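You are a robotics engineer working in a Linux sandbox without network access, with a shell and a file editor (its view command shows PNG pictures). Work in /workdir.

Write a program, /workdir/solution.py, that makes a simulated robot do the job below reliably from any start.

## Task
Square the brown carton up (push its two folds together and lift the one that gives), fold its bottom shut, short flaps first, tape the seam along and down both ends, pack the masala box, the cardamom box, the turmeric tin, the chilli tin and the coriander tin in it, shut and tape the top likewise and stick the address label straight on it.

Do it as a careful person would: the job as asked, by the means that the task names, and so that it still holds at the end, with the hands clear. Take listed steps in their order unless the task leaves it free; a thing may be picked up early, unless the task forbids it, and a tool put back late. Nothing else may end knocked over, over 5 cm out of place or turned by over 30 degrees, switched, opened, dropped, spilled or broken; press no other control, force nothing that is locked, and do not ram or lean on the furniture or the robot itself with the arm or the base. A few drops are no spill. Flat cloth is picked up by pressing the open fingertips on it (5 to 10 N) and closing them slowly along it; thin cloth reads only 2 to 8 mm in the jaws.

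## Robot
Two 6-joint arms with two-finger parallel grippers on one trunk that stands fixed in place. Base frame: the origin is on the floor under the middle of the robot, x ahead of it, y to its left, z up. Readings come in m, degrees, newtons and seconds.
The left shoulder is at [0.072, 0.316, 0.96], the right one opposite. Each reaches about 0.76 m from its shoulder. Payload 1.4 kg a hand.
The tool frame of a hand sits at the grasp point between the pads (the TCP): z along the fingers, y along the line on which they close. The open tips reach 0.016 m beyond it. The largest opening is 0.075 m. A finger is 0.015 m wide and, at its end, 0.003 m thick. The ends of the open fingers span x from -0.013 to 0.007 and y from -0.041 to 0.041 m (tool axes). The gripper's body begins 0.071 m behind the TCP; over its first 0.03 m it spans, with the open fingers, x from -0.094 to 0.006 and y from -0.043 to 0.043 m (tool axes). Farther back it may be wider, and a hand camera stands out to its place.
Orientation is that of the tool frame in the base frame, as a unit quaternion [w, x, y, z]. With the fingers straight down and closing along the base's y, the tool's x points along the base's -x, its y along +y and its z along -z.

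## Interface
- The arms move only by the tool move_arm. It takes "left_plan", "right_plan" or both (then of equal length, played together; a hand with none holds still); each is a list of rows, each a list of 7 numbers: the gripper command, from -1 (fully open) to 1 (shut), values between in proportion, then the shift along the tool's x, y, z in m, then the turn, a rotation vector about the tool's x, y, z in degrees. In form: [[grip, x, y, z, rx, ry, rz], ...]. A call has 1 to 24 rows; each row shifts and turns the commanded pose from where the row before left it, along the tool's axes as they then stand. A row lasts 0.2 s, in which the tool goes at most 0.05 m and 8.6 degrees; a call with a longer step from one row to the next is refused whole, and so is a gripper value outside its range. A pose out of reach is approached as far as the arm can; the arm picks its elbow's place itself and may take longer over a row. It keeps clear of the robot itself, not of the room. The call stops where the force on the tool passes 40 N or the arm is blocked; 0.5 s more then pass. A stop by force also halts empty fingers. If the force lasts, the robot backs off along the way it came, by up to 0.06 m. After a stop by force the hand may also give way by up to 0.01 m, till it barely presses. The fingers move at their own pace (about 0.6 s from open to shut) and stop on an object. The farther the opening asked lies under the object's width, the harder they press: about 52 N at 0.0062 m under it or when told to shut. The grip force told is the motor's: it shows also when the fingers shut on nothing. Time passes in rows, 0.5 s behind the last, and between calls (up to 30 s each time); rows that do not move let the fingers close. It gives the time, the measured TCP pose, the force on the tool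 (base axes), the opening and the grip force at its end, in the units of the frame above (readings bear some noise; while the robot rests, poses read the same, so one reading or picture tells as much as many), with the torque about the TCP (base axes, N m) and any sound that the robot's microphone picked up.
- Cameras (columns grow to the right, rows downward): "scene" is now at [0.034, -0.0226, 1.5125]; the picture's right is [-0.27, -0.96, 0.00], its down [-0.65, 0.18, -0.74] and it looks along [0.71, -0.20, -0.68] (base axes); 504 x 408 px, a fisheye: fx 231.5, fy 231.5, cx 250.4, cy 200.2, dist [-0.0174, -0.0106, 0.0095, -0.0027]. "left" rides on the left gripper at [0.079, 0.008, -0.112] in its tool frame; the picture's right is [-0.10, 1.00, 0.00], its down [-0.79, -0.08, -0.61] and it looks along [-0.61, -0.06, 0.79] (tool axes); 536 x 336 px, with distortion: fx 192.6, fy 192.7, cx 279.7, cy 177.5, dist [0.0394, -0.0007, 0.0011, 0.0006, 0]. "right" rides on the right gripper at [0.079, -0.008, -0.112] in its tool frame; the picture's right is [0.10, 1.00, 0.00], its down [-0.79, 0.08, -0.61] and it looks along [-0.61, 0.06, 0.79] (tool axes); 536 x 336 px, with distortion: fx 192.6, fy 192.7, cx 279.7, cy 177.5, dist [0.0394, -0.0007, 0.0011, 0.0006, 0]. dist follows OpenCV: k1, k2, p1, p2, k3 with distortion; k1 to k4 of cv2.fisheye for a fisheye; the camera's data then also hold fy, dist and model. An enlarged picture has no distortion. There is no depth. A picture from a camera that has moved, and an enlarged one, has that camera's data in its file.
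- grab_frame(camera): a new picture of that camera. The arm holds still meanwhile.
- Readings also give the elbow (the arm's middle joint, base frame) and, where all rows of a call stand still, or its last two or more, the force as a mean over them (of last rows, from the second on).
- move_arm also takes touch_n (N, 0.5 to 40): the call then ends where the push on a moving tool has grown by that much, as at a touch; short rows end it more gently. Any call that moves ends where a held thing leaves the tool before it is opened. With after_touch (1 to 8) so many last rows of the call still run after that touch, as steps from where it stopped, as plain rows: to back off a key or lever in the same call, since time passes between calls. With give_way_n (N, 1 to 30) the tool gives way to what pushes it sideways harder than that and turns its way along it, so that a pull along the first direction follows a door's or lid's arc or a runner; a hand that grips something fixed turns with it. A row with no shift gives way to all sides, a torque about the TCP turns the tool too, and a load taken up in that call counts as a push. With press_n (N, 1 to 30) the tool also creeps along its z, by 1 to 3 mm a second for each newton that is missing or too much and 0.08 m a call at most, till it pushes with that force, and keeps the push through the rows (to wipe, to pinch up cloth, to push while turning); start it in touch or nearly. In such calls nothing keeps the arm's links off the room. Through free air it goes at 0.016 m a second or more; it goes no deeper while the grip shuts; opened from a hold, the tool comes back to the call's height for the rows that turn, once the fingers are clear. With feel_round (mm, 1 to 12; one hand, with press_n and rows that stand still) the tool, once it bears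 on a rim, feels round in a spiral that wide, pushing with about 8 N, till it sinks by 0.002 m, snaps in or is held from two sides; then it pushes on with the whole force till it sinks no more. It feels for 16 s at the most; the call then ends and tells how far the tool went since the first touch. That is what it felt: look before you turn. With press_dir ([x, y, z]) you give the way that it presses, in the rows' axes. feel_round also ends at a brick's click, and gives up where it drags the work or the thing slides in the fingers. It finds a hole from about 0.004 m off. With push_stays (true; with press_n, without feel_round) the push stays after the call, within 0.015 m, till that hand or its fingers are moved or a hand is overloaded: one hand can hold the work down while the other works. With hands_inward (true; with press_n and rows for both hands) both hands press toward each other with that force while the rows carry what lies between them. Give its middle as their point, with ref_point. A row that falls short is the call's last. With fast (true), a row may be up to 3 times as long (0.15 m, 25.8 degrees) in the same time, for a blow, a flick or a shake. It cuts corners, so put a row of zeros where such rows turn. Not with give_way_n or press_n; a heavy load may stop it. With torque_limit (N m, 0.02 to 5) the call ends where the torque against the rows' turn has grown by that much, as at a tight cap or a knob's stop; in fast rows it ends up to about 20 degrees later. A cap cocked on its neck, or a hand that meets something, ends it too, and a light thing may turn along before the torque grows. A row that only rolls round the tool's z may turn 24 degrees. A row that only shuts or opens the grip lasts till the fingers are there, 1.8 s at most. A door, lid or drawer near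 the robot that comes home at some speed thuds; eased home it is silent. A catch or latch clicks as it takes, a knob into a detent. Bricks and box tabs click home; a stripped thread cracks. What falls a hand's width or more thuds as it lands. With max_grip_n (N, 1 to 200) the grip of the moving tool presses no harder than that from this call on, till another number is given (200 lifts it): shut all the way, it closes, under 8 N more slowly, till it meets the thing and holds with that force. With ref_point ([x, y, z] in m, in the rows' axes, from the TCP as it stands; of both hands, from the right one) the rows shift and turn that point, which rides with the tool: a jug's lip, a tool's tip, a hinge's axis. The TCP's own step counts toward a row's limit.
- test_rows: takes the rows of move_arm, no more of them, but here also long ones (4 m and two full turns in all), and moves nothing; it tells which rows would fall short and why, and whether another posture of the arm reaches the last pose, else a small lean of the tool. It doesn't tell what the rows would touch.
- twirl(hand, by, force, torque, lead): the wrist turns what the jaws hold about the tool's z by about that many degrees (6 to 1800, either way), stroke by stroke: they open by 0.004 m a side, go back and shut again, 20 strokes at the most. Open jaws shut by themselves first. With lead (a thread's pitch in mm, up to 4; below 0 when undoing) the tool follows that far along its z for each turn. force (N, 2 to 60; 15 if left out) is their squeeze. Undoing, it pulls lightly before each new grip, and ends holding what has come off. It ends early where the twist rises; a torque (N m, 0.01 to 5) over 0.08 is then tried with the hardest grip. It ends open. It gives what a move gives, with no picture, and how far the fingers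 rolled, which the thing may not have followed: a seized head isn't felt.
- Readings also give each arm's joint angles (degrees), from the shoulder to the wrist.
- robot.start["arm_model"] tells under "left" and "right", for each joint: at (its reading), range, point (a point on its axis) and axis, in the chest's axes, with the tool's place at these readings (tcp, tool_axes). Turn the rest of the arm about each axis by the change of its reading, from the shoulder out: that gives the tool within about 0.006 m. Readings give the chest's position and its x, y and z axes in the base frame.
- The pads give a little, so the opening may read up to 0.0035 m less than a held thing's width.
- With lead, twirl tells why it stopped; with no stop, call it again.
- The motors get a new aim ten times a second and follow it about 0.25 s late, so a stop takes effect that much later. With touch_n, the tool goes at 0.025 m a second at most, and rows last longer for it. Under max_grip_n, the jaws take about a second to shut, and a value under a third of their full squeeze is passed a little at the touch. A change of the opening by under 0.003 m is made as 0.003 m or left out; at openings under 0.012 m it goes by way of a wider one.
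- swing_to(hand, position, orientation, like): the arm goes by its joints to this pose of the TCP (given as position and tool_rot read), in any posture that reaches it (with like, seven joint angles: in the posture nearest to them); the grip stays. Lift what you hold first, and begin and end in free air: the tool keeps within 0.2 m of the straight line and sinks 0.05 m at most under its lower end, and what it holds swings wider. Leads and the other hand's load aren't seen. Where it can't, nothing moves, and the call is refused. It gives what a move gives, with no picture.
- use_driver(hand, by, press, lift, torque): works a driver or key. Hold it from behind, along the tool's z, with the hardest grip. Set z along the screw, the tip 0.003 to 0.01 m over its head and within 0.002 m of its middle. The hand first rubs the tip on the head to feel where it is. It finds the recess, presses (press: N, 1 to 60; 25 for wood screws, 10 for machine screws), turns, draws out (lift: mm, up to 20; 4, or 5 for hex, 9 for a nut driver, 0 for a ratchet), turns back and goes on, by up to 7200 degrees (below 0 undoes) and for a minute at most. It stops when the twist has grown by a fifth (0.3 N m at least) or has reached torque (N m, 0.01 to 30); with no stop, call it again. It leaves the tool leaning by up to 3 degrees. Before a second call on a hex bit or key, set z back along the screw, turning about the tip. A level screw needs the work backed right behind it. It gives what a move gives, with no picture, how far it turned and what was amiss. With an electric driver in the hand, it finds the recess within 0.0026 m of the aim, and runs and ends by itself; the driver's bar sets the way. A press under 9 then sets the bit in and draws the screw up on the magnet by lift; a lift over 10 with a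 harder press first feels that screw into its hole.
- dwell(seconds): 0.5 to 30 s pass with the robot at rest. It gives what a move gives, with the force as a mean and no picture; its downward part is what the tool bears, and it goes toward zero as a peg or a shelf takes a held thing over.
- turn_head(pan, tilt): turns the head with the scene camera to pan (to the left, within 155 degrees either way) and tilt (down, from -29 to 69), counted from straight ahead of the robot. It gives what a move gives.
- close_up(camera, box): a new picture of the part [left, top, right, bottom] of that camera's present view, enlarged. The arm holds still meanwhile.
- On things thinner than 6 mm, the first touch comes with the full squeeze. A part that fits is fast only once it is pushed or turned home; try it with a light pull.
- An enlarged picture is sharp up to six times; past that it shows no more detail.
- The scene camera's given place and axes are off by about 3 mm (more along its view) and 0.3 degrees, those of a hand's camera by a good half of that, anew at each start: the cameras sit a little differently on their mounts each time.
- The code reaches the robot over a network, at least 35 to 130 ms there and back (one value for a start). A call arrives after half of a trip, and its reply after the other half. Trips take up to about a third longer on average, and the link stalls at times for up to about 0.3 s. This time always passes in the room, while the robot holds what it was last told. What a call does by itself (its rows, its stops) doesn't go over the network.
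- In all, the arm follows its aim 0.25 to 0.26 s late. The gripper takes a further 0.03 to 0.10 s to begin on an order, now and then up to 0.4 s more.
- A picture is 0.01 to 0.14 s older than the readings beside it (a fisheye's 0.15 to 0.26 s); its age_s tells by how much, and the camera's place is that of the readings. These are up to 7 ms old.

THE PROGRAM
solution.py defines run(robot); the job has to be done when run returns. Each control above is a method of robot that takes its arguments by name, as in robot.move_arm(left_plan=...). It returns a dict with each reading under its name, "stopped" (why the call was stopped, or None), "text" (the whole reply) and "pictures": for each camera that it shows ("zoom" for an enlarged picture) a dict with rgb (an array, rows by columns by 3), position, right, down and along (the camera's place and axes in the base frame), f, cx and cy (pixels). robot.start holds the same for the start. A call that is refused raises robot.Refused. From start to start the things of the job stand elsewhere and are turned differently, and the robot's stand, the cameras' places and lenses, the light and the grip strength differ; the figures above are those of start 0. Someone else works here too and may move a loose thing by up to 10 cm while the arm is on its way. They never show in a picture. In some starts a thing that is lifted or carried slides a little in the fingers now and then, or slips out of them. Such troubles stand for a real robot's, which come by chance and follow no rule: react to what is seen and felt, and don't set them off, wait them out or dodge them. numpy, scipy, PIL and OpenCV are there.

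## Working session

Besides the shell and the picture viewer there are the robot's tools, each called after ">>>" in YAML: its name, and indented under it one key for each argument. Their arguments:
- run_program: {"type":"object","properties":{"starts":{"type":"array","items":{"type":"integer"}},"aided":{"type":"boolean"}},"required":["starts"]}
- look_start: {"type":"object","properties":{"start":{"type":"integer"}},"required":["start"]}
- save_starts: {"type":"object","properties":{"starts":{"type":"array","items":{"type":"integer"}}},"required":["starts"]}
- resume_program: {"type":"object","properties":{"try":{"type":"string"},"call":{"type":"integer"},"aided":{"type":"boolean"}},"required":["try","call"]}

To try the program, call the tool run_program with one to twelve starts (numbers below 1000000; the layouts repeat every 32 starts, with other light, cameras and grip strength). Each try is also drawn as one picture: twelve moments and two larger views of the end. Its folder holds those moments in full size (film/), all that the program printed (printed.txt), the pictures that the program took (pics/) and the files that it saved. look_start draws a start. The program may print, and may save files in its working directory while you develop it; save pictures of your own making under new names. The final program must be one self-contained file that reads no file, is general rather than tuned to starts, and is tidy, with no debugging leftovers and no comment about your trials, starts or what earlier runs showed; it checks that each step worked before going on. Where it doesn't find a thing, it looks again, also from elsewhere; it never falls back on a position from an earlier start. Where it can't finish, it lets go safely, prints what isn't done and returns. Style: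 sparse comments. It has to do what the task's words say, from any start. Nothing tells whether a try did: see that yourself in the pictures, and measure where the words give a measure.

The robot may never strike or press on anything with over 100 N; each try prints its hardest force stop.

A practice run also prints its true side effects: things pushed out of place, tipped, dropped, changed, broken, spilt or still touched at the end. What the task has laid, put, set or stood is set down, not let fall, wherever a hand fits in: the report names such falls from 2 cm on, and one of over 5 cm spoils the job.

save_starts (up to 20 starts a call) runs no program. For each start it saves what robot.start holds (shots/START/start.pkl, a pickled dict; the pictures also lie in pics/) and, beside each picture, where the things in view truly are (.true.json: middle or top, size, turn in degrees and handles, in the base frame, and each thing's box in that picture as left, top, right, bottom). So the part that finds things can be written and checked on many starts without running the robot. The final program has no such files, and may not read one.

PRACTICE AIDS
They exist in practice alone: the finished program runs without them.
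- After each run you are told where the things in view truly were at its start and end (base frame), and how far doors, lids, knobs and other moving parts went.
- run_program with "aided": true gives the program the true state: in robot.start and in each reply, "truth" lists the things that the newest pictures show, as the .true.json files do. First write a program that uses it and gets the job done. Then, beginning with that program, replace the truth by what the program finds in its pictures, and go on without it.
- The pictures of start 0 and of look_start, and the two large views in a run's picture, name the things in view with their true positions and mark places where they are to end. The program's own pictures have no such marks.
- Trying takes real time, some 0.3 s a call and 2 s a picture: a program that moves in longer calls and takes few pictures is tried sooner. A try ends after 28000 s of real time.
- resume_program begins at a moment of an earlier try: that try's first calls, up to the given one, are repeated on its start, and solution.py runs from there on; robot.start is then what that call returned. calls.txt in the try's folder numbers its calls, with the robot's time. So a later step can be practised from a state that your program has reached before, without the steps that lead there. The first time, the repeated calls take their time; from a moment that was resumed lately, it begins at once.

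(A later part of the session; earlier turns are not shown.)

```bash
cd /workdir/dev; sed -n 400,822p job.py
```

```text
class Squarer(Handler):
    """Makes a standing tube of the flat carton."""

    def flat_goal(self):
        """Where the right hand has room at the fold."""
        x = max(0.385, self.edge + 0.08)
        for y in np.arange(0, 0.16, 0.01):
            q, _ = self.R.chain.ik(vec(x + 0.01, y - 0.21, TABLE + 0.018), rot(X, -4) @ down())
            if self.room(self.R, q, 0, ignore=('table', 'carton', *GOODS))[0] > 0.016:
                break
        return vec(x, y, 0)

    def flat_zones(self):
        goal = self.flat_goal()
        way = [self.flat + (goal - self.flat) * (min(2 * s, 1), min(2 * s, 1), s) for s in np.linspace(0, 1, 9)]
        return [*BENCH_ZONES, slab(goal, (0.15, 0.16, 0.2), (0.04, 0.25, 0)), slab(goal, (0.29, 0.49, 0.2), (0, 0.025, 0)),
                *(slab(pose, (0.28, 0.4, 0.2)) for pose in way)]

    def slide_flat(self):
        """Draws the flat carton in front of the robot, under a fingertip of each hand."""
        arms = (self.L, self.R)
        for _ in range(5):
            self.see_flat()
            off = self.flat_goal() - self.flat
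            if -0.025 < off[0] < 0.015 and -0.025 < off[1] < 0.008 and abs(off[2]) < 6:
                return
            self.clear(self.flat_zones())
            by = np.clip(off[2], -42, 42)

            def tip(a, s):
                return lifted(self.flat + off * min(1.6 * s, 1), TABLE + 0.008) + yawed(by * (s - 0.5)) @ vec(-0.03, 0.095 * a.side, 0)

            def press(a, s, h=0.0, force=0.0, draw=0.0):
                push = draw * unit(tip(a, s) - tip(a, s - 0.5) + 1e-6) - force * Z
                return fingertip(a, tip(a, s) + h * Z, a.leant(tip(a, s) + 0.07 * Z, down()), push)

            self.travel({a: press(a, 0, 0.04) for a in arms})
            self.settle(*arms, within=0.004)
            deep = self.feel({a: press(a, 0) for a in arms}, -Z)
            self.move({a: [press(a, s, -deep[a], 7, 3.5) for s in np.linspace(0, 1, 6)[1:]] for a in arms}, step=0.016, rest=1)
            st(self, 'drawn')  #D
            self.move({a: [press(a, 1, -deep[a], 3), press(a, 1, 0.05)] for a in arms}, step=0.016)
            self.rest()
        raise Failed('the flat carton could not be drawn into reach')

    def see_tube(self, near):
        self.tube = self.search('the carton', ((near[:2] + (0.02, 0.05), 85), (near[:2], 115)),
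                                lambda pic: find_tube(pic.ignore(self.whole, self.drawings), near))
        s, c = sincos(self.tube[3])
        self.blocks['carton'] = [slab(self.tube, (0.253, LENGTH + WIDTH * abs(c), WIDTH * s + 0.005), (0, 0.075 - 0.075 * c, 0))]
        err(self, 'tube', self.tube)  #D

    def backstop(self, pose, force, off=0.0, h=0.0):
        """The left fingertip on the table at the fold that stays down."""
        F = yawed(pose[2])
        tip = vec(*pose[:2], self.floor + h) + F @ vec(0, 0.187 + off, 0)
        return fingertip(self.L, tip, F @ rot(X, -48) @ rot(Y, -5) @ down(), F @ vec(0, -force, -7 * (force > 0)))

    def lift_fold(self, tilt, squeeze):
        """Pushes the folds together and raises the right one."""
        L, R, pose = self.L, self.R, self.flat
        F = yawed(pose[2])
        fold, self.floor = vec(*pose[:2], TABLE) - 0.187 * F[:, 1], TABLE

        def push(force, inward, up, lean, onto=0.0):
            tip = fold + F @ vec(0, inward, up)
            return fingertip(R, tip, R.leant(tip + 0.016 * Z, F @ rot(X, lean) @ rot(Y, -5) @ down()), F @ vec(0, force, -onto))

        def arc(angle, force):
            s, c = sincos(angle)
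            return push(force, WIDTH * (1 - c), WIDTH * s - 0.004, 10)

        self.travel({L: self.backstop(pose, 0, 0.018, 0.03), R: push(0, -0.016, 0.04, 6)})
        self.settle(L, R)
        deep = self.feel({L: self.backstop(pose, 0, 0.018), R: push(0, -0.016, 0, tilt)}, -Z)
        self.floor, fold = TABLE - deep[L], fold - deep[R] * Z
        self.move({L: [self.backstop(pose, 7)], R: [push(7, 0, 0, tilt, 3)]}, step=0.006, rest=1)
        print('deep', deep.values()), st(self, 'touch')  #D
        fold = fold + F[:, 1] * ((R.tip - fold) @ F[:, 1])
        pose = pose + F[:, 1] * ((L.tip - lifted(pose, 0)) @ F[:, 1] - 0.187)
        self.move({L: [self.backstop(pose, f) for f in (14, squeeze, squeeze, squeeze)],
                   R: [push(14, 0, 0.015, tilt), push(squeeze, 0, 0.02, tilt), push(squeeze, 0, 0.022, tilt + 6), push(squeeze, 0, 0.025, tilt + 12)]},
                  step=0.005, turn=2, rest=1, strict=False)
        st(self, 'squeezed'), tr(self, 'now', 'brown carton')  #D
        angles = (22, 38, 55, 72, 88, 72, 55, 40)
        self.move({L: [self.backstop(pose, 6)] * len(angles), R: [arc(a, 8 if k < 2 else 4) for k, a in enumerate(angles)]}, step=0.014)
        tr(self, 'now', 'brown carton')  #D
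        self.move({L: [self.backstop(pose, 0, 0.015, 0.004), self.backstop(pose, 0, 0.05, 0.07)], R: [push(0, -0.01, 0.075, 10), push(0, -0.02, 0.16, 10)]}, step=0.02)

    def overbend(self, most):
        """Shears the tube past square, so that it springs back to square."""
        L, R, pose = self.L, self.R, self.tube.copy()
        F = yawed(pose[2])

        def hook(angle, h=0.0, back=0.0, push=(0, 0, 0)):
            s, c = sincos(angle)
            corner = vec(*pose[:2], TABLE) + F @ vec(0, -0.037 - WIDTH * c - back, WIDTH * s + np.interp(angle, (50, 80), (0, 0.0065)) + h)
            Rh = R.leant(corner + vec(0, 0.02, 0.02), F @ rot(X, np.interp(angle, (70, 110), (30, 20))) @ rot(Y, -10) @ down(), 3)
            ahead, up = Rh[:, 1] @ F[:, 1], Rh[2, 1]
            upper = corner + 0.042 * (ahead + up * min(c / s, up / ahead)) * F[:, 1]
            return (*R.loaded(upper - Rh @ vec(0, 0.021, 0.016), Rh, (F @ push, corner)), opening(0.042))

        start = np.clip(pose[3], 18, 90)
        self.travel({L: self.backstop(pose, 0, 0.025, 0.03), R: hook(start, 0.035, 0.03)})
        self.settle(L, R)
        self.move({L: [self.backstop(pose, 0, 0.02, 0.002), self.backstop(pose, 0, 0, 0.002)], R: [hook(start, 0, 0.03), hook(start, 0, 0.006)]}, step=0.01)
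        angles = np.linspace(start, 100, 5)[1:]
        self.move({L: [self.backstop(pose, 3)] * 4, R: [hook(a, push=(0, 3, -np.interp(a, (50, 90), (0, 10)))) for a in angles]}, step=0.014, rest=1)
        st(self, 'hooked'), tr(self, 'now', 'brown carton')  #D
        pose[:3] += F[:, 1] * np.clip((L.tip - lifted(pose, 0)) @ F[:, 1] - 0.187, 0, 0.02)
        self.move({L: [self.backstop(pose, 0, 0.04, 0.03), self.backstop(pose, 0, 0.13, 0.12)]})
        self.rest(L)
        self.move({R: [hook(a, push=(0, 1, -10)) for a in np.linspace(100, most, 5)[1:]]}, step=0.012, rest=8)
        st(self, 'over', R), tr(self, 'now', 'brown carton')  #D
        self.move({R: [hook(120), hook(100, 0.004), hook(80, 0.01), hook(75, 0.05, 0.03)]}, step=0.016)

    def square(self):
        lifts, bends = [(-4, 23), (-8, 26), (0, 26), (-4, 29), (-4, 26)], [136, 141, 145, 145]
        while lifts and bends:
            if self.tube[3] < 15 or self.tube[3] < 45 and np.linalg.norm((self.tube[:3] - self.flat_goal()) * (1, 1, 0.003)) > 0.06:
                self.persist(self.slide_flat)
                self.clear(self.flat_zones())
                self.attempt(self.lift_fold, *lifts.pop(0))
            else:
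                self.clear([slab(self.tube, (0.15, 0.16, 0.2), (0.04, 0.24, 0)), slab(self.tube, (0.29, 0.49, 0.2), (0, 0.025, 0)), *BENCH_ZONES])
                self.attempt(self.overbend, bends.pop(0))
            self.see_tube(self.tube)
            if self.tube[3] > 78:
                return
        raise Failed('the carton does not stay square')


ROLLER = vec(0.1425, -0.0505, 0.029)
CARRY_GRIP = (vec(-0.085, -0.0178, 0.026), down())
TAPE_GRIP = (vec(-0.047, -0.0178, 0.027), rot(Y, -15) @ tool(-Z, X))
LIGHT_SQUEEZE = 10
GRIPS = [(vec(x, -0.0178, 0.026), yawed(a) @ rot(Y, b) @ rot(X, c) @ down())
         for b in (0, -18, 18, -36, 36) for c in (0, -18, 18) for x in (-0.085, -0.11) for a in (0, 180)]
GUN_BALLS = np.array([(x, -0.0178, 0.029, 0.017) for x in np.linspace(-0.14, -0.03, 6)]
                     + [(0.037 + 0.04 * np.cos(a), 0.0085 + 0.04 * np.sin(a), z, 0.015) for a in np.linspace(0, 6, 12) for z in (0.014, 0.044)]
                     + [(x, y, z, 0.012) for x, y in ((0.1425, -0.0505), (0.12, -0.04), (0.1, -0.03)) for z in (0.011, 0.047)])


def gun_hold(pose, grip, h=0.0):
    p, G = gun_frame(pose)
    p = p + G @ grip[0]
    return lifted(p, max(p[2], TABLE + 0.024) + h), G @ grip[1]


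def end_grip(turn, swing, skew=0):
    return vec(-0.128, -0.0178, 0.029), rot(Y, swing) @ rot(X, skew) @ yawed(turn) @ down()


def reared(pose, pitch, roll=0.0):
    """The gun with its handle raised and its nose where it was."""
    return vec(*(pose[:2] + 0.15 * (1 - sincos(pitch)[1]) * yawed(pose[2])[:2, 0]), pose[2], pitch, roll, 0)


def odd_grips():
    """All grips on the handle, and then on the roll and the roller, that keep the hand off the rest of the gun."""
    handle = [(vec(x, -0.0178, 0.029), rot(X, c) @ yawed(a) @ rot(Y, b) @ down())
              for b in (0, -20, 20, -40, 40, -55, 55) for x in (-0.07, -0.05, -0.095, -0.12) for c in (0, 90, 180, 270) for a in (0, 180)]
    roll = [(middle + out * (d := yawed(a) @ X), tool(-d, k * np.cross(d, Z)))
            for middle, out in ((ROLL.mean(0), 0.035), (ROLLER, -0.004)) for a in range(0, 360, 8) for k in (1, -1)]
    hand = hand_spheres(0.075)
    return [(at, Q) for at, Q in handle + roll
            if min((outside(at + hand[:, :3] @ Q.T, middle, np.eye(3), size) - hand[:, 3]).min() for middle, size in GUN_BLOCKS) > 0.004]


class Gunner(Squarer):
    """Handles the tape gun with the right hand."""

    def gun_room(self, poses):
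        """At 1 the gun lies well on the table and clear of everything."""
        balls = np.array([placed([GUN_BALLS[:, :3]], k)[0] for k in poses])
        spare = [np.min([(outside(balls, *k) - GUN_BALLS[:, 3]).min(1) for k in blocks], axis=0) for blocks in
                 (self.blocks['feeder'] + self.blocks['card'], Box(*BENCH, TABLE + HEIGHT).block(0) + self.blocks['carton'])]
        return np.min([spare[0] / 0.016, spare[1] / 0.035, (balls[:, 6:, 0].min(1) - self.edge) / 0.012], axis=0)

    def parking(self):
        """A place for the gun, clear of the carton, at which the hand can take it either way round."""
        poses = np.array([(x, y, a) for x in np.arange(0.3, 0.5, 0.015) for y in np.arange(-0.3, -0.12, 0.015) for a in range(-75, -24, 5)])
        holds = [[np.array(v) for v in zip(*(gun_hold(k, grip, h) for k in poses))] for grip in (CARRY_GRIP, TAPE_GRIP) for h in (0, 0.065)]
        margin = np.min([self.R.margin(*hold) for hold in holds], axis=0)
        worth = np.minimum(margin / 6, self.gun_room(poses)).clip(None, 1.5) - np.linalg.norm(poses[:, :2] - (0.37, -0.24), axis=1)
        for k in np.argsort(-worth)[:60]:
            if worth[k] > 0.2 and self.ease(poses[k], (CARRY_GRIP, TAPE_GRIP)).min() > 0.9:
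                print('parking', poses[k], worth[k].round(2))  #D
                return poses[k]
        raise Failed('there is no room for the tape gun')

    def take_gun(self, grip):
        R = self.R
        p, Rg = gun_hold(self.gun, grip)
        self.misses.append((p, Rg))
        self.travel({R: (p + 0.06 * Z, Rg, opening(0.056))})
        self.settle(R)
        pic = self.without_arms(self.glance(R), 0.002)
        seen = find_gun(pic, lambda q: True, [self.gun])
        off = None if seen is None else Rg.T @ (gun_hold(seen, grip)[0] - p)
        print('gun hover', seen is not None and ((1000 * off).round(), round(wrap(seen[2] - self.gun[2]), 1)))  #D
        if off is None or np.linalg.norm(off) > 0.022 or abs(wrap(seen[2] - self.gun[2])) > 12:
            raise Upset('the tape gun has been moved')
        self.tint = pic.blue
        self.lift_gun(p + 0.7 * lifted(Rg @ off, 0), grip, 0.04)

    def take_fallen_gun(self, grip, force=200):
        R = self.R
        p, Rg = gun_hold(self.gun, grip)
        self.misses.append((p, Rg))
        self.travel({R: (p - 0.07 * Rg[:, 2], Rg, -1)})
        self.settle(R, within=0.003)
        views = [self.without_arms(self.glance(R), 0.002)]
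        seen = find_fallen_gun(views, [self.gun])
        self.gun_views = views if seen is None and not self.gun_views else []
        if self.gun_views:
            raise Upset('the tape gun does not lie as it seemed')
        off = np.zeros(3) if seen is None else Rg.T @ (gun_hold(seen, grip)[0] - p)
        print('fallen hover', mm(off))  #D
        self.lift_gun(p + Rg @ (np.clip(off, -0.025, 0.025) * (0.6, 0.8, 0.3)), grip, 0.064, force)

    def lift_gun(self, p, grip, widest, force=200):
        R = self.R
        self.go(R, p, step=0.012, touch_n=28)
        self.go(R, grip=1, max_grip_n=force)
        st(self, 'gun', R)  #D
        if not 0.015 < R.gap < widest:
            raise Upset('the tape gun was missed')
        del self.blocks['gun'], self.misses[:]
        self.hold_gun(grip)
        self.taping, R.put_back = grip is TAPE_GRIP, partial(self.lay_gun, self.gun)
        self.red = self.taping and gun_red(self.in_hand())
        self.go(R, p + 0.06 * Z, step=0.02)

    def in_hand(self):
        return self.without_arms(self.glance(self.R, self.tint), 0.002)

    def hold_gun(self, grip):
        self.grip, self.R.load = grip, np.c_[(GUN_BALLS[:, :3] - grip[0]) @ grip[1], GUN_BALLS[:, 3]]

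    def gun_slid(self):
        """The hand's camera shows the gun as before, as long as the grip holds."""
        if self.taping:
            red = gun_red(pic := self.in_hand())
            print('same grip', round((red & self.red).sum() / (red | self.red).sum(), 2))  #D
            if (red & self.red).sum() < 0.7 * (red | self.red).sum():
                self.red = red
                self.hold_gun(find_grip(pic, self.R.p, self.R.R, self.grip))
                return True

    def on_gun(self, points):
        return self.R.p + (points - self.grip[0]) @ self.grip[1] @ self.R.R.T

    def lay_gun(self, pose):
        R = self.R
        self.gun_slid()
        self.travel({R: gun_hold(pose, self.grip, 0.055)})
        if self.gun_slid():
            self.travel({R: gun_hold(pose, self.grip, 0.055)})
        self.settle(R, within=0.003)
        unsure = len(pose) > 3 or self.taping and self.grip is not TAPE_GRIP
        self.go(R, *gun_hold(pose, self.grip, -0.001 - 0.01 * unsure), step=0.01, rest=1, strict=False)
        st(self, 'laid', R)  #D
        self.leave_gun(pose)

    def leave_gun(self, pose):
        R = self.R
        R.let_go()
        self.note_gun(pose)
        if len(pose) > 3:
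            return self.let_tip(pose)
        self.go(R, grip=opening(0.056))
        self.go(R, R.p + 0.07 * Z, step=0.025)

    def let_tip(self, pose):
        """The open hand sinks with the gun, so that the lower finger comes free."""
        R = self.R
        fall = (gun_hold(pose, self.grip)[0] - gun_hold(pose[:3], self.grip)[0])[2] * (abs(pose[4]) < 70)
        low = R.p - np.clip(self.rooms(R, R.q, 0.075)['table'][0] - 0.003, 0, max(fall, 0)) * Z
        self.move({R: [(None, None, opening(R.gap + 0.01)), (low, None, -1)]}, step=0.008, rest=2, strict=False)
        self.go(R, low - 0.07 * R.R[:, 2], step=0.012)

    def ease(self, pose, grips):
        """How well each grip takes the gun there: at 1 it has all the reach and room that it needs, below 0 too little."""
        p, Q = (np.array(v) for v in zip(*(gun_hold(pose, grip, h) for h in (0, 0.06) for grip in grips)))
        q, margin = self.R.chain.ik(p, Q)
        ease = np.minimum(margin / 3, self.room(self.R, q, 0.056, ignore=('table', 'gun')) / 0.01 + 1).clip(None, 1)
        return (ease - 0.2 * self.missed(p, Q)).reshape(2, -1).min(0)

    def can_hold(self, holds):
        """Which of these poses the open hand can enter and rise from."""
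        p, Q = map(np.array, zip(*holds))
        able = self.missed(p, Q) < 2
        for at in (p, p - 0.07 * Q[:, :, 2], p + 0.05 * Z):
            q, margin = self.R.chain.ik(at, Q)
            able &= margin > 2
            if able.any():
                able[able] = self.room(self.R, q[able], 0.075, ignore=('gun',)) > 0.001
        return able

    def set_gun_tilted(self, tilts):
        """Sets the fallen gun down with the first pitch and roll that the arm can give it."""
        grips = odd_grips()
        grips = [grips[k] for k in np.flatnonzero(self.can_hold(gun_hold(self.gun, g) for g in grips))]
        places = np.array([self.free_place(self.park[2] + a, 1) for a in sorted(range(-180, 180, 20), key=abs)])
        places = places[np.argsort(-np.minimum(self.gun_room(places), 0.8), kind='stable')]
        for pose in (vec(*place, *tilt, 0) for tilt in tilts for place in places if grips):
            if (able := self.can_hold(gun_hold(pose, g) for g in grips)).any():
                print('tilt gun', len(grips), np.round(pose, 3), mm(grips[able.argmax()][0]), grips[able.argmax()][1][:, 2].round(2))  #D
                self.take_fallen_gun(grips[able.argmax()])
                self.lay_gun(pose)
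                return True

    def overturn_gun(self):
        places = np.array([(x, y, a) for x in np.arange(0.32, 0.56, 0.04) for y in np.arange(-0.48, -0.14, 0.04) for a in range(-80, 81, 20)])
        places = sorted(places[self.gun_room(places) > 1], key=lambda k: np.linalg.norm((k - self.park - 0.08 * X) * (1, 1, 0.002)))
        for way in ((a, b, c) for c in (0, -20, 20) for b in (-180, -200, -160, -220, -140, -120) for a in (0, 180)):
            for place in places if self.can_hold([gun_hold(self.gun, end_grip(*way))])[0] else ():
                way_down = [gun_hold(reared(place, pitch), end_grip(way[0], 10 - 1.85 * pitch)) for pitch in range(60, -1, -15)]
                if self.can_hold(way_down).all():
                    print('flip gun', way, place.round(3))  #D
                    self.flip_gun(*way, way_down, place)
                    return True

    def draw_gun(self):
        """Draws the gun nearer under a fingertip."""
        R, (p, G) = self.R, gun_frame(self.gun)
        start, by = p + lifted(G @ ROLL.mean(0), (ROLL @ G[2]).max() + 0.005), lifted(self.free_place(0, 0) - self.gun[:3], 0)

        def press(s, h=0.0, force=0.0):
            tip = start + s * by + h * Z
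            return fingertip(R, tip, R.leant(tip + 0.05 * Z, down(heading(start - R.chain.base))), force * (0.5 * (s > 0) * unit(by) - Z))

        if np.linalg.norm(by) > 0.04 and R.margin(*press(0, 0.04)[:2]) > 0:
            self.travel({R: press(0, 0.04)})
            self.settle(R, within=0.004)
            deep = self.feel({R: press(0)}, -Z, 0.015)[R]
            self.move({R: [press(s, -deep, 12) for s in np.linspace(0, 1, 6)]}, step=0.014, rest=1)
            st(self, 'drawn', R)  #D
            self.go(R, *press(1, 0.05))
            return True

    def right_gun(self):
        """A gun on its edge tips the last of the way by itself. Failing all else, it is only brought nearer."""
        tilts = sorted(((pitch, roll) for pitch in (0, 12, 25) for roll in range(-60, 61, 15)), key=lambda t: 1.5 * t[0] + abs(t[1]))
        if not (self.set_gun_tilted(tilts) or self.overturn_gun() or self.make_room() or self.draw_gun()
                or self.set_gun_tilted([(0, 180), (0, 90), (-18, -90)])):
            raise Failed('the tape gun has fallen out of reach')

    def flip_gun(self, turn, swing, skew, way_down, place):
        """The handle's end turns in a light grip till the gun hangs, and on as its nose is set down the other way."""
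        R, pose = self.R, self.gun

        def lay():
            self.travel({R: (way_down[0][0] + 0.045 * Z, way_down[0][1])}, step=0.025, max_grip_n=200)
            st(self, 'swung', R), tr(self, 'red tape gun')  #D
            self.move({R: way_down}, step=0.012, rest=2, strict=False)
            st(self, 'flipped', R), tr(self, 'red tape gun')  #D
            self.leave_gun(place)

        self.take_fallen_gun(end_grip(turn, swing, skew), LIGHT_SQUEEZE)
        R.put_back = lay
        self.move({R: [gun_hold(reared(pose, pose[3] + (90 - pose[3]) * s, 180 + wrap(pose[4] - 180) * (1 - s)), end_grip(turn, swing - (90 + swing) * s), 0.02 * s)
                       for s in (0.25, 0.5, 0.75, 1)]}, step=0.015, rest=4)
        st(self, 'hanging', R), tr(self, 'red tape gun')  #D
        self.hold_gun(min((end_grip(turn, b) for b in range(-150, -29, 5)), key=lambda grip: R.R[2] @ grip[1][0]))
        self.travel({R: (vec(0.35, -0.28, TABLE + 0.305), tool(-Z, np.cross(way_down[0][1][:, 1], -Z)))}, step=0.015, rest=3)
        self.go(R, max_grip_n=200, rest=2)
        st(self, 'hanging', R), tr(self, 'red tape gun')  #D
        self.hold_gun(end_grip(turn, -101))
        lay()

    def move_gun(self, goal):
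        """Takes the gun to the goal or, if no grip does for both places, a part of the way."""
        if len(self.gun) > 3:
            return self.right_gun()
        here = self.ease(self.gun, GRIPS)
        for share in (1, 0.7, 0.4, 0):
            pose = goal if share == 1 else self.free_place(goal[2], share)
            if (able := np.minimum(here, self.ease(pose, GRIPS)) > 0.7).any():
                print('gun move', self.gun.round(3), pose.round(3), able.argmax())  #D
                self.take_gun(GRIPS[able.argmax()])
                return self.lay_gun(pose)
        if not self.draw_gun():
            self.gun = vec(*self.gun, 0, 0, 0)
            self.right_gun()

    def free_place(self, yaw, share):
        yaw = self.gun[2] + share * wrap(yaw - self.gun[2])
        poses = np.array([(x, y, yaw) for x in np.arange(0.3, 0.5, 0.02) for y in np.arange(-0.4, -0.12, 0.02)])
        return poses[np.argmax(np.minimum(self.gun_room(poses), 1) - np.linalg.norm(poses[:, :2] - self.park[:2], axis=1))]

    def gun_at(self, goal, slack):
        self.persist(self.rest, self.R)
        try:
            self.see_gun()
        except Failed:
            self.gun_views = []
            self.make_room()
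            self.see_gun()
        return len(self.gun) == 3 and np.linalg.norm(self.gun[:2] - goal[:2]) < 0.018 * slack and abs(wrap(self.gun[2] - goal[2])) < 8 * slack

    def bring_gun(self, goal, slack=1):
        if not self.gun_at(goal, slack):
            self.until(partial(self.gun_at, goal, slack), 'the tape gun is not in its place', self.move_gun, goal, tries=10)

    def park_gun(self):
        self.park = self.parking()
        self.bring_gun(self.park)


UPSIDE_RIM, RIM = TABLE + HEIGHT + FLAP, TABLE + HEIGHT + 0.002
CLAMP_FORCE = 10
WIDE_LOOKS = (((0.45, 0.04), 90), ((0.45, 0.04), 125))


def flap_hold(yaw, pitch):
    """The right hand on a flap that leads off toward yaw, pitched down."""
    F = yawed(yaw) @ rot(Y, pitch)
    z = F @ yawed(35) @ X
    return tool(z, np.cross(z, F[:, 2]))
```

```bash
cd /workdir/dev; sed -n 823,1388p job.py | grep -v '#D$'
```

```text
class Folder(Gunner):
    """Stands the carton up, folds its flaps and turns it over."""

    def see_box(self, rim, flaps, near=None, span=45):
        near = vec(*self.box.c[:2], self.box.yaw) if near is None else np.array(near)
        for _ in range(2):
            pose = self.search('the carton', ((near[:2] + (0.04, 0), 75), (near[:2], 115)),
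                               lambda pic: find_box(pic.ignore(self.whole, self.drawings), near, rim, flaps, span))
            if np.linalg.norm(pose[:2] - near[:2]) < 0.07:
                break
            near[:2] = pose[:2]
        self.note_box(pose, rim)

    def restore(self, flaps):
        """Finds the carton after an upset and, if it has been shoved, brings it back."""
        self.see_box(self.box.c[2], flaps, (*self.box.c[:2], BENCH[2]), 90)
        if abs(self.flaps[2:]).max() < 12:
            self.true_tube(flaps, 2)
        else:
            self.into_reach()

    def on_box(self, step, *args):
        self.persist(step, *args, review=lambda: self.restore(self.flaps))

    def box_at(self, pose, within, degrees):
        return np.linalg.norm(self.box.c[:2] - pose[:2]) < within and abs(wrap(self.box.yaw - pose[2], 180)) < degrees

    def note_box(self, pose, rim):
        self.box, self.shear, self.flaps = Box(*pose[:3], rim), pose[3], pose[4:]
        self.blocks['carton'] = self.box.block(FLAP * sincos(min(abs(self.flaps)))[1], 0.01 - 2 * FLAP * sincos(np.clip(min(self.flaps), -42, 0))[0])

    def stands(self):
        """Tells whether the tube stands; if not, it notes where it lies."""
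        def find(pic):
            score = carton_score(pic.ignore(self.whole, self.drawings)) * pic.free
            standing, lying = find_box(pic, vec(*BENCH), UPSIDE_RIM, (0, 0, 0, 0), 90), find_tube(pic, self.tube)
            worth = [-np.inf if standing is None else pic.total(score, box_shape(standing, UPSIDE_RIM)),
                     -np.inf if lying is None else pic.total(score, tube_shape(lying))]
            return None if max(worth) < 0 else (worth[0] > worth[1], standing, lying)

        stands, standing, lying = self.search('the carton', WIDE_LOOKS, find)
        if stands:
            self.note_box(standing, UPSIDE_RIM)
        else:
            self.see_tube(lying)
        return stands

    def take_flap(self, edge, yaw, pitch):
        R, hold, lying = self.R, flap_hold(yaw, pitch), pitch < 60
        g = edge + 0.014 * (yawed(yaw) @ X if lying else -Z)
        self.travel({R: (g - (0.055 if lying else 0.08) * hold[:, 2], hold, opening(0.05))})
        self.settle(R, within=0.003)
        self.go(R, g + 0.008 * lying * Z, step=0.012)
        self.move({R: [(g + h * lying * pitch / 22 * Z, hold, grip) for h, grip in ((0.013, 0.4), (0.019, 0.9), (0.021, 1))]}, max_grip_n=200, rest=2)
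        if not 0.0008 < R.gap < 0.008:
            raise Upset('the flap was missed')
        return g

    def stand_up(self, edge, yaw, end):
        """Takes the lying carton by the edge of its upper flap and raises it till it hangs over end."""
        def room(pitch):
            hold = flap_hold(yaw, pitch)
            return self.room(self.R, self.R.chain.ik(edge + 0.008 * Z - 0.03 * hold[:, 2], hold)[0], 0.05, ignore=('carton',))[0]

        low = next((a for a in range(22, 40, 3) if room(a) > 0.014), 40)
        g = self.take_flap(edge, yaw, low)
        top = max(g[2] + 0.07, end[2] + 0.04)
        steps = ((0.1, g[2] + 0.013 + low / 1000, low + 2), (0.35, (g[2] + 2 * top) / 3, max(low + 2, 32)), (0.6, top, 48), (0.85, top, 68), (1, end[2] + 0.012, 88))
        self.move({self.R: [(lifted(g + (end - g) * s, z), flap_hold(yaw + (-25 - yaw) * s, pitch)) for s, z, pitch in steps]}, step=0.016, turn=5)

    def set_down(self, edge, yaw):
        """Sets the hanging carton down with the held flap's edge there, facing yaw."""
        R, hold = self.R, flap_hold(yaw, 88)
        self.go(R, edge + 0.012 * Z, hold, step=0.016, turn=6)
        self.settle(R, within=0.004)
        self.go(R, edge - 0.016 * Z, step=0.008, touch_n=22, strict=False)
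        self.go(R, grip=opening(0.04))
        self.blocks['carton'] = Box(*BENCH, edge[2]).block(0, 0.01)
        self.go(R, R.cp - 0.075 * hold[:, 2])
        self.rest()

    def raise_tube(self):
        s, c = sincos(self.tube[3])
        edge = vec(*self.tube[:2], TABLE + 0.002) + yawed(self.tube[2]) @ vec(-HEIGHT / 2 - FLAP, 0.085 - WIDTH * c, WIDTH * s)
        goal = Box(*BENCH, UPSIDE_RIM)
        self.stand_up(edge, self.tube[2], vec(0.44, 0.01, UPSIDE_RIM + FLAP))
        self.set_down(goal.at(-0.01, -WIDTH / 2, FLAP), heading(-goal.n))

    def stand_tube(self):
        self.see_tube(self.tube)
        for _ in range(4):
            if self.tube[3] < 65:
                self.square()
            self.attempt(self.raise_tube)
            if self.stands():
                return
        raise Failed('the carton could not be stood up')

    def fetch_box(self):
        """Carries the standing carton back to its place by one of its flaps."""
        def flaps(box, shear):
            across = yawed(-shear) @ box.n
            return [(box.at(h=FLAP) + s * half, heading(s * out)) for s in (1, -1)
                    for half, out in ((across * WIDTH / 2, box.n), (box.t * LENGTH / 2, np.cross(Z, across)))]

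        def lean(edge, yaw):
            Q = self.R.leant(edge, flap_hold(yaw, 88), 1)
            return np.linalg.norm(turn_between(Q, flap_hold(yaw, 88))) + 90 * (self.R.margin(edge, Q) < 0)

        now, goal = flaps(self.box, self.shear), flaps(Box(*BENCH, self.box.c[2]), self.shear)
        ways = [(a, b) for i, a in enumerate(now) for b in goal[i % 2::2] if i % 2 == 0 or max(self.flaps[:2]) < 12]
        start, end = min(ways, key=lambda w: lean(*w[0]) + lean(*w[1]) + abs(wrap(w[0][1] - w[1][1])) / 30)
        if lean(*start) + lean(*end) > 35:
            raise Failed('the carton is out of reach')
        grip = self.take_flap(*start, 88)
        self.move({self.R: [(grip + 0.026 * Z,), ((grip + end[0]) / 2 + 0.019 * Z, flap_hold(start[1] + wrap(end[1] - start[1]) / 2, 88))]}, step=0.016, turn=6)
        self.set_down(*end)

    def shear_back(self):
        """Holds both long flaps, carries the tube to its place and bends it a little past square."""
        L, R = self.L, self.R
        rim, past = self.box.c[2], np.clip(0.9 * self.shear + 9 * np.sign(self.shear), -35, 35) * (abs(self.shear) > 2.5)
        now, goal = vec(*self.box.c[:2], self.box.yaw, self.shear), vec(*BENCH, -past)

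        def holds(pose, back=0.0, gap=0.0):
            box = Box(*pose[:3], rim + FLAP - 0.016)
            half = (WIDTH / 2 + 0.001) * yawed(-pose[3]) @ box.n
            hands = {L: (box.c + half, tool(-Z - 0.6 * box.t - 0.1 * box.n, box.t)), R: (box.c - half, flap_hold(box.yaw - 270, 95))}
            return {a: (p - back * Q[:, 2], Q, opening(gap)) for a, (p, Q) in hands.items()}

        self.travel(holds(now, 0.072, 0.052))
        self.settle(L, R, within=0.003)
        self.play(holds(now, 0, 0.052), step=0.014)
        self.play(holds(now), max_grip_n=200)
        if not all(0.0008 < a.gap < 0.008 for a in (L, R)):
            raise Upset('a flap was missed')
        self.play(*(holds(now + (goal - now) * s) for s in (0.25, 0.5, 0.75, 1)), step=0.012, turn=4, rest=3)
        self.play(holds((*BENCH, 0)), step=0.012, rest=1)
        self.play(holds((*BENCH, 0), 0, 0.035))
        self.blocks['carton'] = Box(*BENCH, rim).block(FLAP, 0.01)
        self.play(holds((*BENCH, 0), 0.072, 0.035))

    def true_tube(self, flaps, slack=1):
        """A little shear may stay: the short flaps take it out as they go in."""
        for k in range(6):
            if abs(self.shear) < 3.5 * slack + 3 * k and self.box_at(BENCH, 0.02 * slack, 6 * slack):
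                return
            self.attempt(self.shear_back if self.box_at(BENCH, 0.07, 28) else self.fetch_box)
            self.see_box(self.box.c[2], flaps, BENCH, 90)
        if abs(self.shear) > 20 or not self.box_at(BENCH, 0.04 * slack, 12 * slack):
            raise Failed('the carton does not stay square and in its place')

    def crease(self, k):
        """Pinches a flap and tips it in. A mere push would shear the empty tube flat or slide it away."""
        box, side, arm = self.box, (-1) ** k, self.R if k < 2 else self.L
        wall = Box(*box.at(side * LENGTH / 2)[:2], box.yaw - self.shear, UPSIDE_RIM)

        def hold(angle, back=0.0, gap=0.0):
            s, c = sincos(angle)
            along = c * Z - s * side * (wall.t if k < 2 else box.n)
            if k < 2:
                p, Q = wall.at(0, 0.005) + 0.062 * along, tool(np.interp(angle, (0, 55), (0.95, 0.7)) * wall.n - along, -wall.n)
            else:
                p, Q = box.at(0.088, side * WIDTH / 2) + 0.058 * along, tool(-box.t - 0.33 * along, -along)
            return p - 0.004 * Z - back * Q[:, 2], Q, opening(gap)

        self.travel({arm: hold(self.flaps[k], 0.09, 0.052)})
        self.settle(arm, within=0.003)
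        self.go(arm, *hold(self.flaps[k], 0, 0.052), step=0.014)
        self.go(arm, grip=1, max_grip_n=200)
        if not 0.0008 < arm.gap < 0.008:
            raise Upset('a flap was missed')
        self.move({arm: [hold(a) for a in np.linspace(self.flaps[k], 57, 5)[1:]]}, turn=5, rest=1)
        self.move({arm: [hold(42), hold(30)]}, turn=5)
        self.go(arm, *hold(28, 0, 0.035))
        self.go(arm, *hold(25, 0.09, 0.035))

    def creased(self, k, flaps, tries):
        self.flaps[k] = 0
        for _ in range(tries):
            self.attempt(self.crease, k)
            self.see_box(UPSIDE_RIM, flaps)
            if self.flaps[k] > 12:
                return True
            self.restore(flaps)

    def crease_flaps(self):
        self.true_tube((0, 0, 0, 0), 3)
        if not (self.creased(0, (20, 0, 0, 0), 3) and self.creased(1, (20, 20, 0, 0), 3)):
            raise Failed('the short flaps do not fold')
        self.true_tube((20, 20, 0, 0))

    def flap_pose(self, arm, short, angle, face=1, force=0.0):
        """The shut fingertips on the flap of that arm's side, from outside (face 1) or from inside."""
        t, n = self.box.t, self.box.n
        inward = -arm.side * (t if short else n)
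        aside = np.interp(angle, (0, 45), (0, 0.035)) * (arm.side > 0 and self.box.c[2] == RIM)
        hinge = self.box.c - (inward * LENGTH / 2 + 0.012 * n if short else inward * WIDTH / 2 + aside * t)
        if short and arm.side > 0:
            R = tool(-Z + np.interp(angle, (30, 120), (0.7, 0.45)) * inward, t)
        elif short:
            R = tool(-Z + np.interp(angle, (-30, 0, 120), (0.95, 0.75, 0.45)) * n, -n)
        else:
            R = tool(-Z + (0.8 * inward - 0.7 * t if arm.side > 0 else 0.6 * inward - 0.1 * t), t)
        s, c = sincos(angle)
        along, normal = s * inward + c * Z, face * (s * Z - c * inward)
        tip = hinge + 0.054 * along + 0.006 * normal
        if face * angle < 0:
            tip = hinge + FLAP * along - 0.02 * Z - 0.006 * face * inward
        return fingertip(arm, tip, arm.leant(tip - 0.016 * R[:, 2], R, 2), -force * normal)

    def bar_pose(self, h):
        """The slanted back of the right fingers level over both short flaps."""
        R = rot(self.box.t, -5) @ tool(-Z - 0.79 * self.box.t, -self.box.t)
        return self.box.at(-0.058, -0.027, h) - R @ vec(-0.005, 0, 0.016), R, 1

    def reach_flaps(self, arms, short, angle, face=1):
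        goal = {a: self.flap_pose(a, short, angle, face) for a in arms}
        over = {a: lifted(p, self.box.c[2] + 0.125) for a, (p, R, _) in goal.items()}
        self.travel({a: (over[a], a.leant(over[a], goal[a][1]), 1) for a in arms})
        self.settle(*arms, within=0.006)
        self.move({a: [goal[a]] for a in arms}, step=0.02)
        self.settle(*arms, within=0.005)

    def sweep(self, arms, short, start, end, face=1, force=0.0):
        angles = np.linspace(start, end, 2 + int(abs(end - start) / 15))[1:]
        self.move({a: [self.flap_pose(a, short, k, face, force) for k in angles] for a in arms}, step=0.016, rest=int(force > 0))

    def rise(self, *arms):
        self.move({a: [(p := lifted(a.cp, self.box.c[2] + 0.125), a.leant(p, a.cR))] for a in arms})

    def fold_short(self):
        arms, start = (self.L, self.R), np.clip(min(self.flaps[:2]) - 22, -65, 3)
        self.reach_flaps(arms, True, start)
        self.sweep(arms, True, start, 125, force=2)
        self.sweep(arms, True, 125, 50)
        self.rise(*arms)

    def press_home(self, *arms):
        """A finger that has missed its flap meets nothing at the rim."""
        self.sweep(arms, False, 75, 93, force=10)
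        if not all(a.p[2] - a.cp[2] > 0.007 for a in arms):
            self.sweep(arms, False, 93, 35)
            self.rise(*arms)
            raise Upset('a long flap has not gone home')

    def press_long(self):
        """Presses both long flaps home and lets them spring back."""
        arms = (self.L, self.R)
        self.press_home(*arms)
        self.sweep(arms, False, 93, 35)
        self.rise(*arms)
        self.blocks['carton'] = self.box.block(0.055, 0.01)
        self.rest()
        self.see_box(self.box.c[2], (90, 90, 50, 50))
        if abs(self.flaps[2:] - 50).max() > 30:
            raise Upset('a long flap has stayed open')

    def nip(self, end):
        """Squeezes a short flap flat against the inside of its wall, so that it springs back level."""
        R, Q = self.R, tool(-Z + 0.35 * self.box.n, -self.box.n)

        def straddle(h, gap=0.075, off=0.026):
            p = self.box.at(end * (LENGTH / 2 + 0.002 + off - gap / 2), -0.005, h) - 0.016 * Q[:, 2]
            return p, R.leant(p, Q, 3), opening(gap)

        self.travel({R: straddle(0.11)})
        self.go(R, *straddle(0.055))
        self.settle(R, within=0.003)
        for way in ((-0.014,), (-0.028, 0.066, 0.013), (-0.042, 0.06, 0.002)):
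            self.go(R, *straddle(*way), step=0.012)
            if np.linalg.norm((R.p - R.cp) * (1, 1, 2)) > 0.03:
                self.go(R, *straddle(0.11), step=0.012)
                raise Upset('the fingers have caught on the rim')
        self.move({R: [straddle(-0.042, gap, 0) for gap in (0.045, 0.03, 0.018, 0.012)]}, max_grip_n=200, rest=2, strict=False)
        self.go(R, grip=opening(0.005), rest=2, strict=False)
        doubled = R.gap > 0.0062
        self.move({R: [straddle(-0.04, 0.03, 0), straddle(-0.03, 0.05, 0.004), straddle(0.01), straddle(0.11)]}, step=0.02)
        if not doubled:
            raise Upset('a short flap was missed')

    def push_long(self, arms, angle):
        start = np.clip(angle - 22, -65, 8)
        self.reach_flaps(arms, False, start)
        self.sweep(arms, False, start, 75, force=3)

    def fold_long(self):
        self.push_long((self.L, self.R), min(self.flaps[2:]))
        self.press_long()

    def tuck_short(self, flaps, mend):
        """Folds the short flaps in. If a finger misses, the other one shoves the carton."""
        for _ in range(4):
            before = vec(*self.box.c[:2], self.box.yaw)
            self.attempt(self.fold_short)
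            self.see_box(self.box.c[2], flaps)
            if self.box_at(before, 0.02, 10) and self.flaps[0] > -8 and self.flaps[1] > 20:
                return
            mend()
        raise Failed('the short flaps do not fold')

    def shut_short(self):
        """The short flaps have to lie level, or they jam the long ones."""
        self.tuck_short((50, 50, 0, 0), lambda: self.true_tube((50, 50, 0, 0), 1.5))
        for end in (-1, 1):
            self.on_box(self.nip, end)
            self.on_box(self.rest)
            self.see_box(UPSIDE_RIM, (90, 90, 0, 0))
        self.true_tube((90, 90, 0, 0), 1.4)

    def shut_bottom(self):
        if not self.creased(2, (90, 90, 0, 0), 2):
            self.shut_short()
            self.creased(2, (90, 90, 0, 0), 2)
        if self.flaps[2] < 12 or not self.creased(3, (90, 90, 25, 0), 4):
            raise Failed('the long flaps do not fold')
        self.on_box(self.fold_long)

    def into_reach(self):
        self.place_box((*BENCH[:2], 148), 0.06, 8)

    def shut_top(self):
        self.into_reach()
        self.tuck_short((15, 15, *self.flaps[2:]), self.into_reach)
        self.flaps[:2] = 65
        self.on_box(self.fold_long_over)

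    def raise_long(self, end):
        """Pushes the spread long flaps upright, both at once: one alone would slide the carton away."""
        arms, start = (self.L, self.R), np.clip(min(self.flaps[2:]) - 20, -65, end)
        self.reach_flaps(arms, False, start)
        self.sweep(arms, False, start, 10, force=3)
        self.sweep(arms, False, 10, end)
        self.rise(self.R)

    def fold_far_over(self):
        """The goods stop the short flaps, so the right hand holds them down while the far flap goes over them."""
        L, R, start = self.L, self.R, -18
        self.raise_long(start)
        self.travel({R: self.bar_pose(0.1)})
        self.move({R: [self.bar_pose(0.05)]})
        self.settle(R)
        self.move({R: [self.bar_pose(-0.013)]}, step=0.012, rest=1)
        self.sweep((L,), False, start, 54, force=3)
        self.move({R: [self.bar_pose(0.055)]}, step=0.025)
        self.move({R: [self.bar_pose(0.085), self.bar_pose(0.12)], L: [self.flap_pose(L, False, a, 1, 3) for a in (62, 75)]}, step=0.02)
        self.flaps[2:] = 50, start

    def fold_long_over(self):
        """The left hand holds the far flap down, and so the carton, while the right one folds the near flap."""
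        if -20 < self.flaps[2] <= 30:
            self.spread_long()
            self.rest()
            self.see_box(RIM, (65, 65, -38, -38))
        self.into_reach()
        if self.flaps[2] > 30:
            self.push_long((self.L,), self.flaps[2])
        else:
            self.fold_far_over()
        self.press_home(self.L)
        self.blocks['carton'] = self.box.block(0.07, 0.01)
        self.push_long((self.R,), -30)
        self.press_long()

    def pinch_way(self, arm, tips, inward):
        """The best way to hold the shut fingers while their tip goes along these points on a wall."""
        ways = np.array([tool(-Z + k * inward + j * np.cross(Z, inward), yawed(a) @ X) for k in (0.5, 0.9) for j in (0, -0.7, 0.7) for a in range(0, 360, 30)])
        q, margin = zip(*(arm.chain.ik(tip - 0.016 * ways[:, :, 2], ways) for tip in tips))
        room = np.minimum(self.room(arm, q[0], 0), self.room(arm, q[-1], 0, ignore=('carton',)))
        return ways[np.argmax(np.minimum(np.min(margin, axis=0), 20) + 1000 * np.minimum(room, 0.012))]

    def steer_box(self, goal, on_the_spot):
        """Slides the closed carton toward the goal between two fingertips. To turn it on the spot, they push near opposite corners."""
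        now, rim = vec(*self.box.c[:2], self.box.yaw), self.box.c[2]
        by = vec(*(goal[:2] - now[:2]) * (not on_the_spot), np.clip(wrap(goal[2] - now[2], 180), -65, 65))
        across = 90 if on_the_spot else 90 * round((80 - now[2] - by[2] / 2) / 90)
        across += 180 * (sincos(now[2] + by[2] / 2 + across + 30)[0] < 0)
        half, lever, squeeze = (WIDTH if across % 180 else LENGTH) / 2, 0.075 * np.sign(by[2]) * on_the_spot, 0.6 if on_the_spot else 8

        def out(arm, s):
            return arm.side * yawed(now[2] + s * by[2] + across) @ X

        def tip(arm, s, off=0.0):
            return lifted(now + s * by, rim - 0.03) + (half + 0.003 + off) * out(arm, s) + lever * np.cross(Z, out(arm, s))

        hands = {a: self.pinch_way(a, [tip(a, 0, 0.02), tip(a, 0.5), tip(a, 1, 0.03)], -out(a, 0.5)) for a in (self.L, self.R)}

        def pinch(s, off=0.0, force=0.0):
            return {a: fingertip(a, tip(a, s, off), R, -force * out(a, s)) for a, R in hands.items()}

        self.travel(pinch(0, 0.035))
        self.settle(self.L, self.R, within=0.004)
        self.play(pinch(0, 0, squeeze), step=0.012)
        self.play(*(pinch(s, 0, squeeze) for s in np.linspace(0, 1, 6)[1:]), step=0.012, rest=1)
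        self.play(pinch(1, 0.035), step=0.018)
        self.note_box(vec(*(now + by), 0, *self.flaps), rim)

    def place_box(self, goal, within, degrees, suits=lambda: True):
        for _ in range(6):
            if self.box_at(goal, within, degrees) and suits():
                return
            flaps = self.flaps
            self.attempt(self.steer_box, np.array(goal), self.box_at(goal, min(within, 0.03), 90) and suits())
            self.see_box(self.box.c[2], flaps, (*self.box.c[:2], goal[2]), 90)
        if not self.box_at(goal, 1.6 * within, 1.6 * degrees):
            raise Failed('the carton could not be slid into its place')

    def make_room(self):
        """Slides the carton away from the fallen gun."""
        if self.box is not None and self.box.c[1] < 0.07:
            self.place_box((0.41, 0.125, self.box.yaw), 0.03, 20)
            return True

    def clamp(self, centre, yaw, roll, force=0.0, off=0.0):
        """The open left fingertips and the shut right ones on the long walls, rolled with the carton."""
        n = yawed(yaw - 90) @ X
        left, right = (centre + s * (WIDTH / 2 + 0.0015 + off) * n for s in (1, -1))
        Rl, Rr = tool(rot(n, roll - 82) @ -Z - n, -n), tool(rot(n, roll - 58) @ -Z + n, n) @ rot(Z, -90)
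        return {self.L: (*self.L.loaded(left - Rl @ (0.005, 0, 0.016), Rl, (-force * n, left)), opening(0.066)),
                self.R: (*self.R.loaded(right - Rr @ (0, 0, 0.017), Rr, (force * n, right)), 1)}

    def roll_over(self):
        """Takes the carton between the hands and lays it on its far end, the open side toward the robot."""
        self.place_box((BENCH[0] + 0.01, BENCH[1], 154), 0.03, 13)
        box, yaw = self.box, 168
        ahead, n = -yawed(yaw) @ X, yawed(yaw - 90) @ X
        middle, foot = box.at(h=-0.002 - HEIGHT / 2), vec(max(0.325, self.edge + 0.025), 0.035, TABLE)

        def rolled(angle):
            return foot + rot(n, angle) @ ((FLAP + HEIGHT / 2) * Z - (LENGTH / 2 + 0.002) * ahead)

        self.travel(self.clamp(middle, box.yaw, 0, 0, 0.04))
        self.play(self.clamp(middle, box.yaw, 0, 0, 0.02), step=0.02)
        self.settle(self.L, self.R)
        self.play(*(self.clamp(middle, box.yaw, 0, *k) for k in ((1, -0.003), (CLAMP_FORCE, 0))), step=0.006, turn=2, rest=1)
        for s, h in ((0, 0.048), (0.25, 0.07), (0.5, 0.083), (0.75, 0.083), (1, 0.06)):
            aloft = lifted(middle + (rolled(70) - middle) * s, middle[2] + h), box.yaw + (yaw - box.yaw) * s, 70 * s
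            self.play(self.clamp(*aloft, CLAMP_FORCE), step=0.012, turn=4)
            if np.linalg.norm(self.L.tip - self.R.tip) < WIDTH - 0.018:
                self.play(self.clamp(*aloft, 0, 0.05), step=0.012)
                raise Upset('the carton has slipped from between the hands')
        self.play(*(self.clamp(rolled(a), yaw, a, CLAMP_FORCE) for a in (70, 80, 90)), step=0.012, turn=4)
        self.play(*(self.clamp(rolled(90), yaw, 85, 0, off) for off in (0.025, 0.045)), step=0.012)
        self.note_upended(vec(*(foot + (FLAP + HEIGHT) / 2 * ahead)[:2], yaw - 180))

    def note_upended(self, pose):
        self.lying, self.blocks['carton'] = pose, [slab(pose, (FLAP + HEIGHT, WIDTH + 0.005, LENGTH + 0.005))]

    def stand_upright(self):
        goal = Box(*BENCH, RIM)
        edge = lifted(self.lying, TABLE + LENGTH + 0.002) - yawed(self.lying[2]) @ X * (FLAP + HEIGHT) / 2
        self.stand_up(edge, self.lying[2], goal.at(-LENGTH / 2, 0, FLAP + 0.02))
        self.set_down(goal.at(-LENGTH / 2, 0, FLAP), heading(-goal.t))

    def posture(self, pic):
        """The outline is much the same in all three postures; the top is taped, plain or open."""
        pic.ignore(self.whole, self.drawings)
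        shut, lying = find_box(pic, vec(*BENCH), UPSIDE_RIM, (90, 90, 90, 90), 90), find_upended(pic, vec(self.edge + 0.14, 0.02, -12))
        if shut is not None and np.median(tape_along(pic, shut, UPSIDE_RIM)) > 0.12:
            self.note_box(shut, UPSIDE_RIM)
            return 'upside down'
        if lying is not None and evenly_lit(pic, placed([CORNERS * (0.15, 0.12, 0)], lying, TABLE + LENGTH)):
            self.note_upended(lying)
            return 'on end'
        if (upright := find_box(pic, vec(*BENCH), RIM, (0, 0, 0, 0), 90)) is not None:
            self.note_box(upright, RIM)
            return 'upright'

    def turn_over(self):
        posture = 'upside down'
        for _ in range(8):
            self.attempt(self.stand_upright if posture == 'on end' else self.roll_over)
            posture = self.search('the carton', WIDE_LOOKS, self.posture)
            if posture == 'upright':
                return
        raise Failed('the carton could not be turned over')

    def bend_out(self, arms, short, start):
        """Bending a flap far also softens its crease."""
        self.sweep(arms, short, start, -77, -1, 1)
        self.settle(*arms, within=0.008)
        for a in arms:
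            a.untrim()
        self.sweep(arms, short, -77, -10, -1)

    def spread_long(self):
        arms = (self.L, self.R)
        self.reach_flaps(arms, False, 22, -1)
        self.bend_out(arms, False, 22)
        self.rise(*arms)
        self.blocks['carton'] = self.box.block(0.07, 0.11)

    def spread_far(self):
        """Pushed apart, the short flaps keep the carton in its place, but only the far one gives way."""
        L, R = arms = self.L, self.R
        self.reach_flaps(arms, True, 22, -1)
        self.sweep(arms, True, 22, -88, -1, 1)
        self.play(*({L: self.flap_pose(L, True, 22 * k - 88, -1), R: (R.cp + k * (0.024 * Z + 0.004 * self.box.t),)} for k in range(1, 5)), step=0.025)
        self.rise(*arms)

    def spread_near(self):
        """The right finger holds the carton by its far wall meanwhile."""
        L, R = self.L, self.R
        wall, Q, _ = self.flap_pose(R, True, 0, -1)
        inside = wall + 0.08 * self.box.t
        self.travel({R: (inside + 0.055 * Z, Q, 1)})
        self.settle(R, within=0.004)
        self.move({R: [(inside - 0.075 * Z,), (wall - 0.075 * Z,)]}, step=0.018)
        self.reach_flaps((L,), True, 22, -1)
        self.bend_out((L,), True, 22)
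        self.rise(L, R)

    def see_open(self, flaps):
        self.see_box(RIM, flaps)
        self.place_box(BENCH, 0.06, 16)

    def is_spread(self):
        self.see_open((-38, -38, -38, -38))
        return self.flaps[0] < -32

    def spread_flaps(self):
        self.true_tube((0, 0, 0, 0))
        self.on_box(self.spread_long)
        self.on_box(self.spread_far)
        self.until(self.is_spread, 'the flaps do not stay open', self.spread_near)


TAPING = ((0.435, 0.008, 152.0), (0.43, 0.0, 147.0), (0.423, -0.008, 142.0))
WALL, OVER, TAIL = LENGTH / 2 + 0.014, 0.012, -0.04
```

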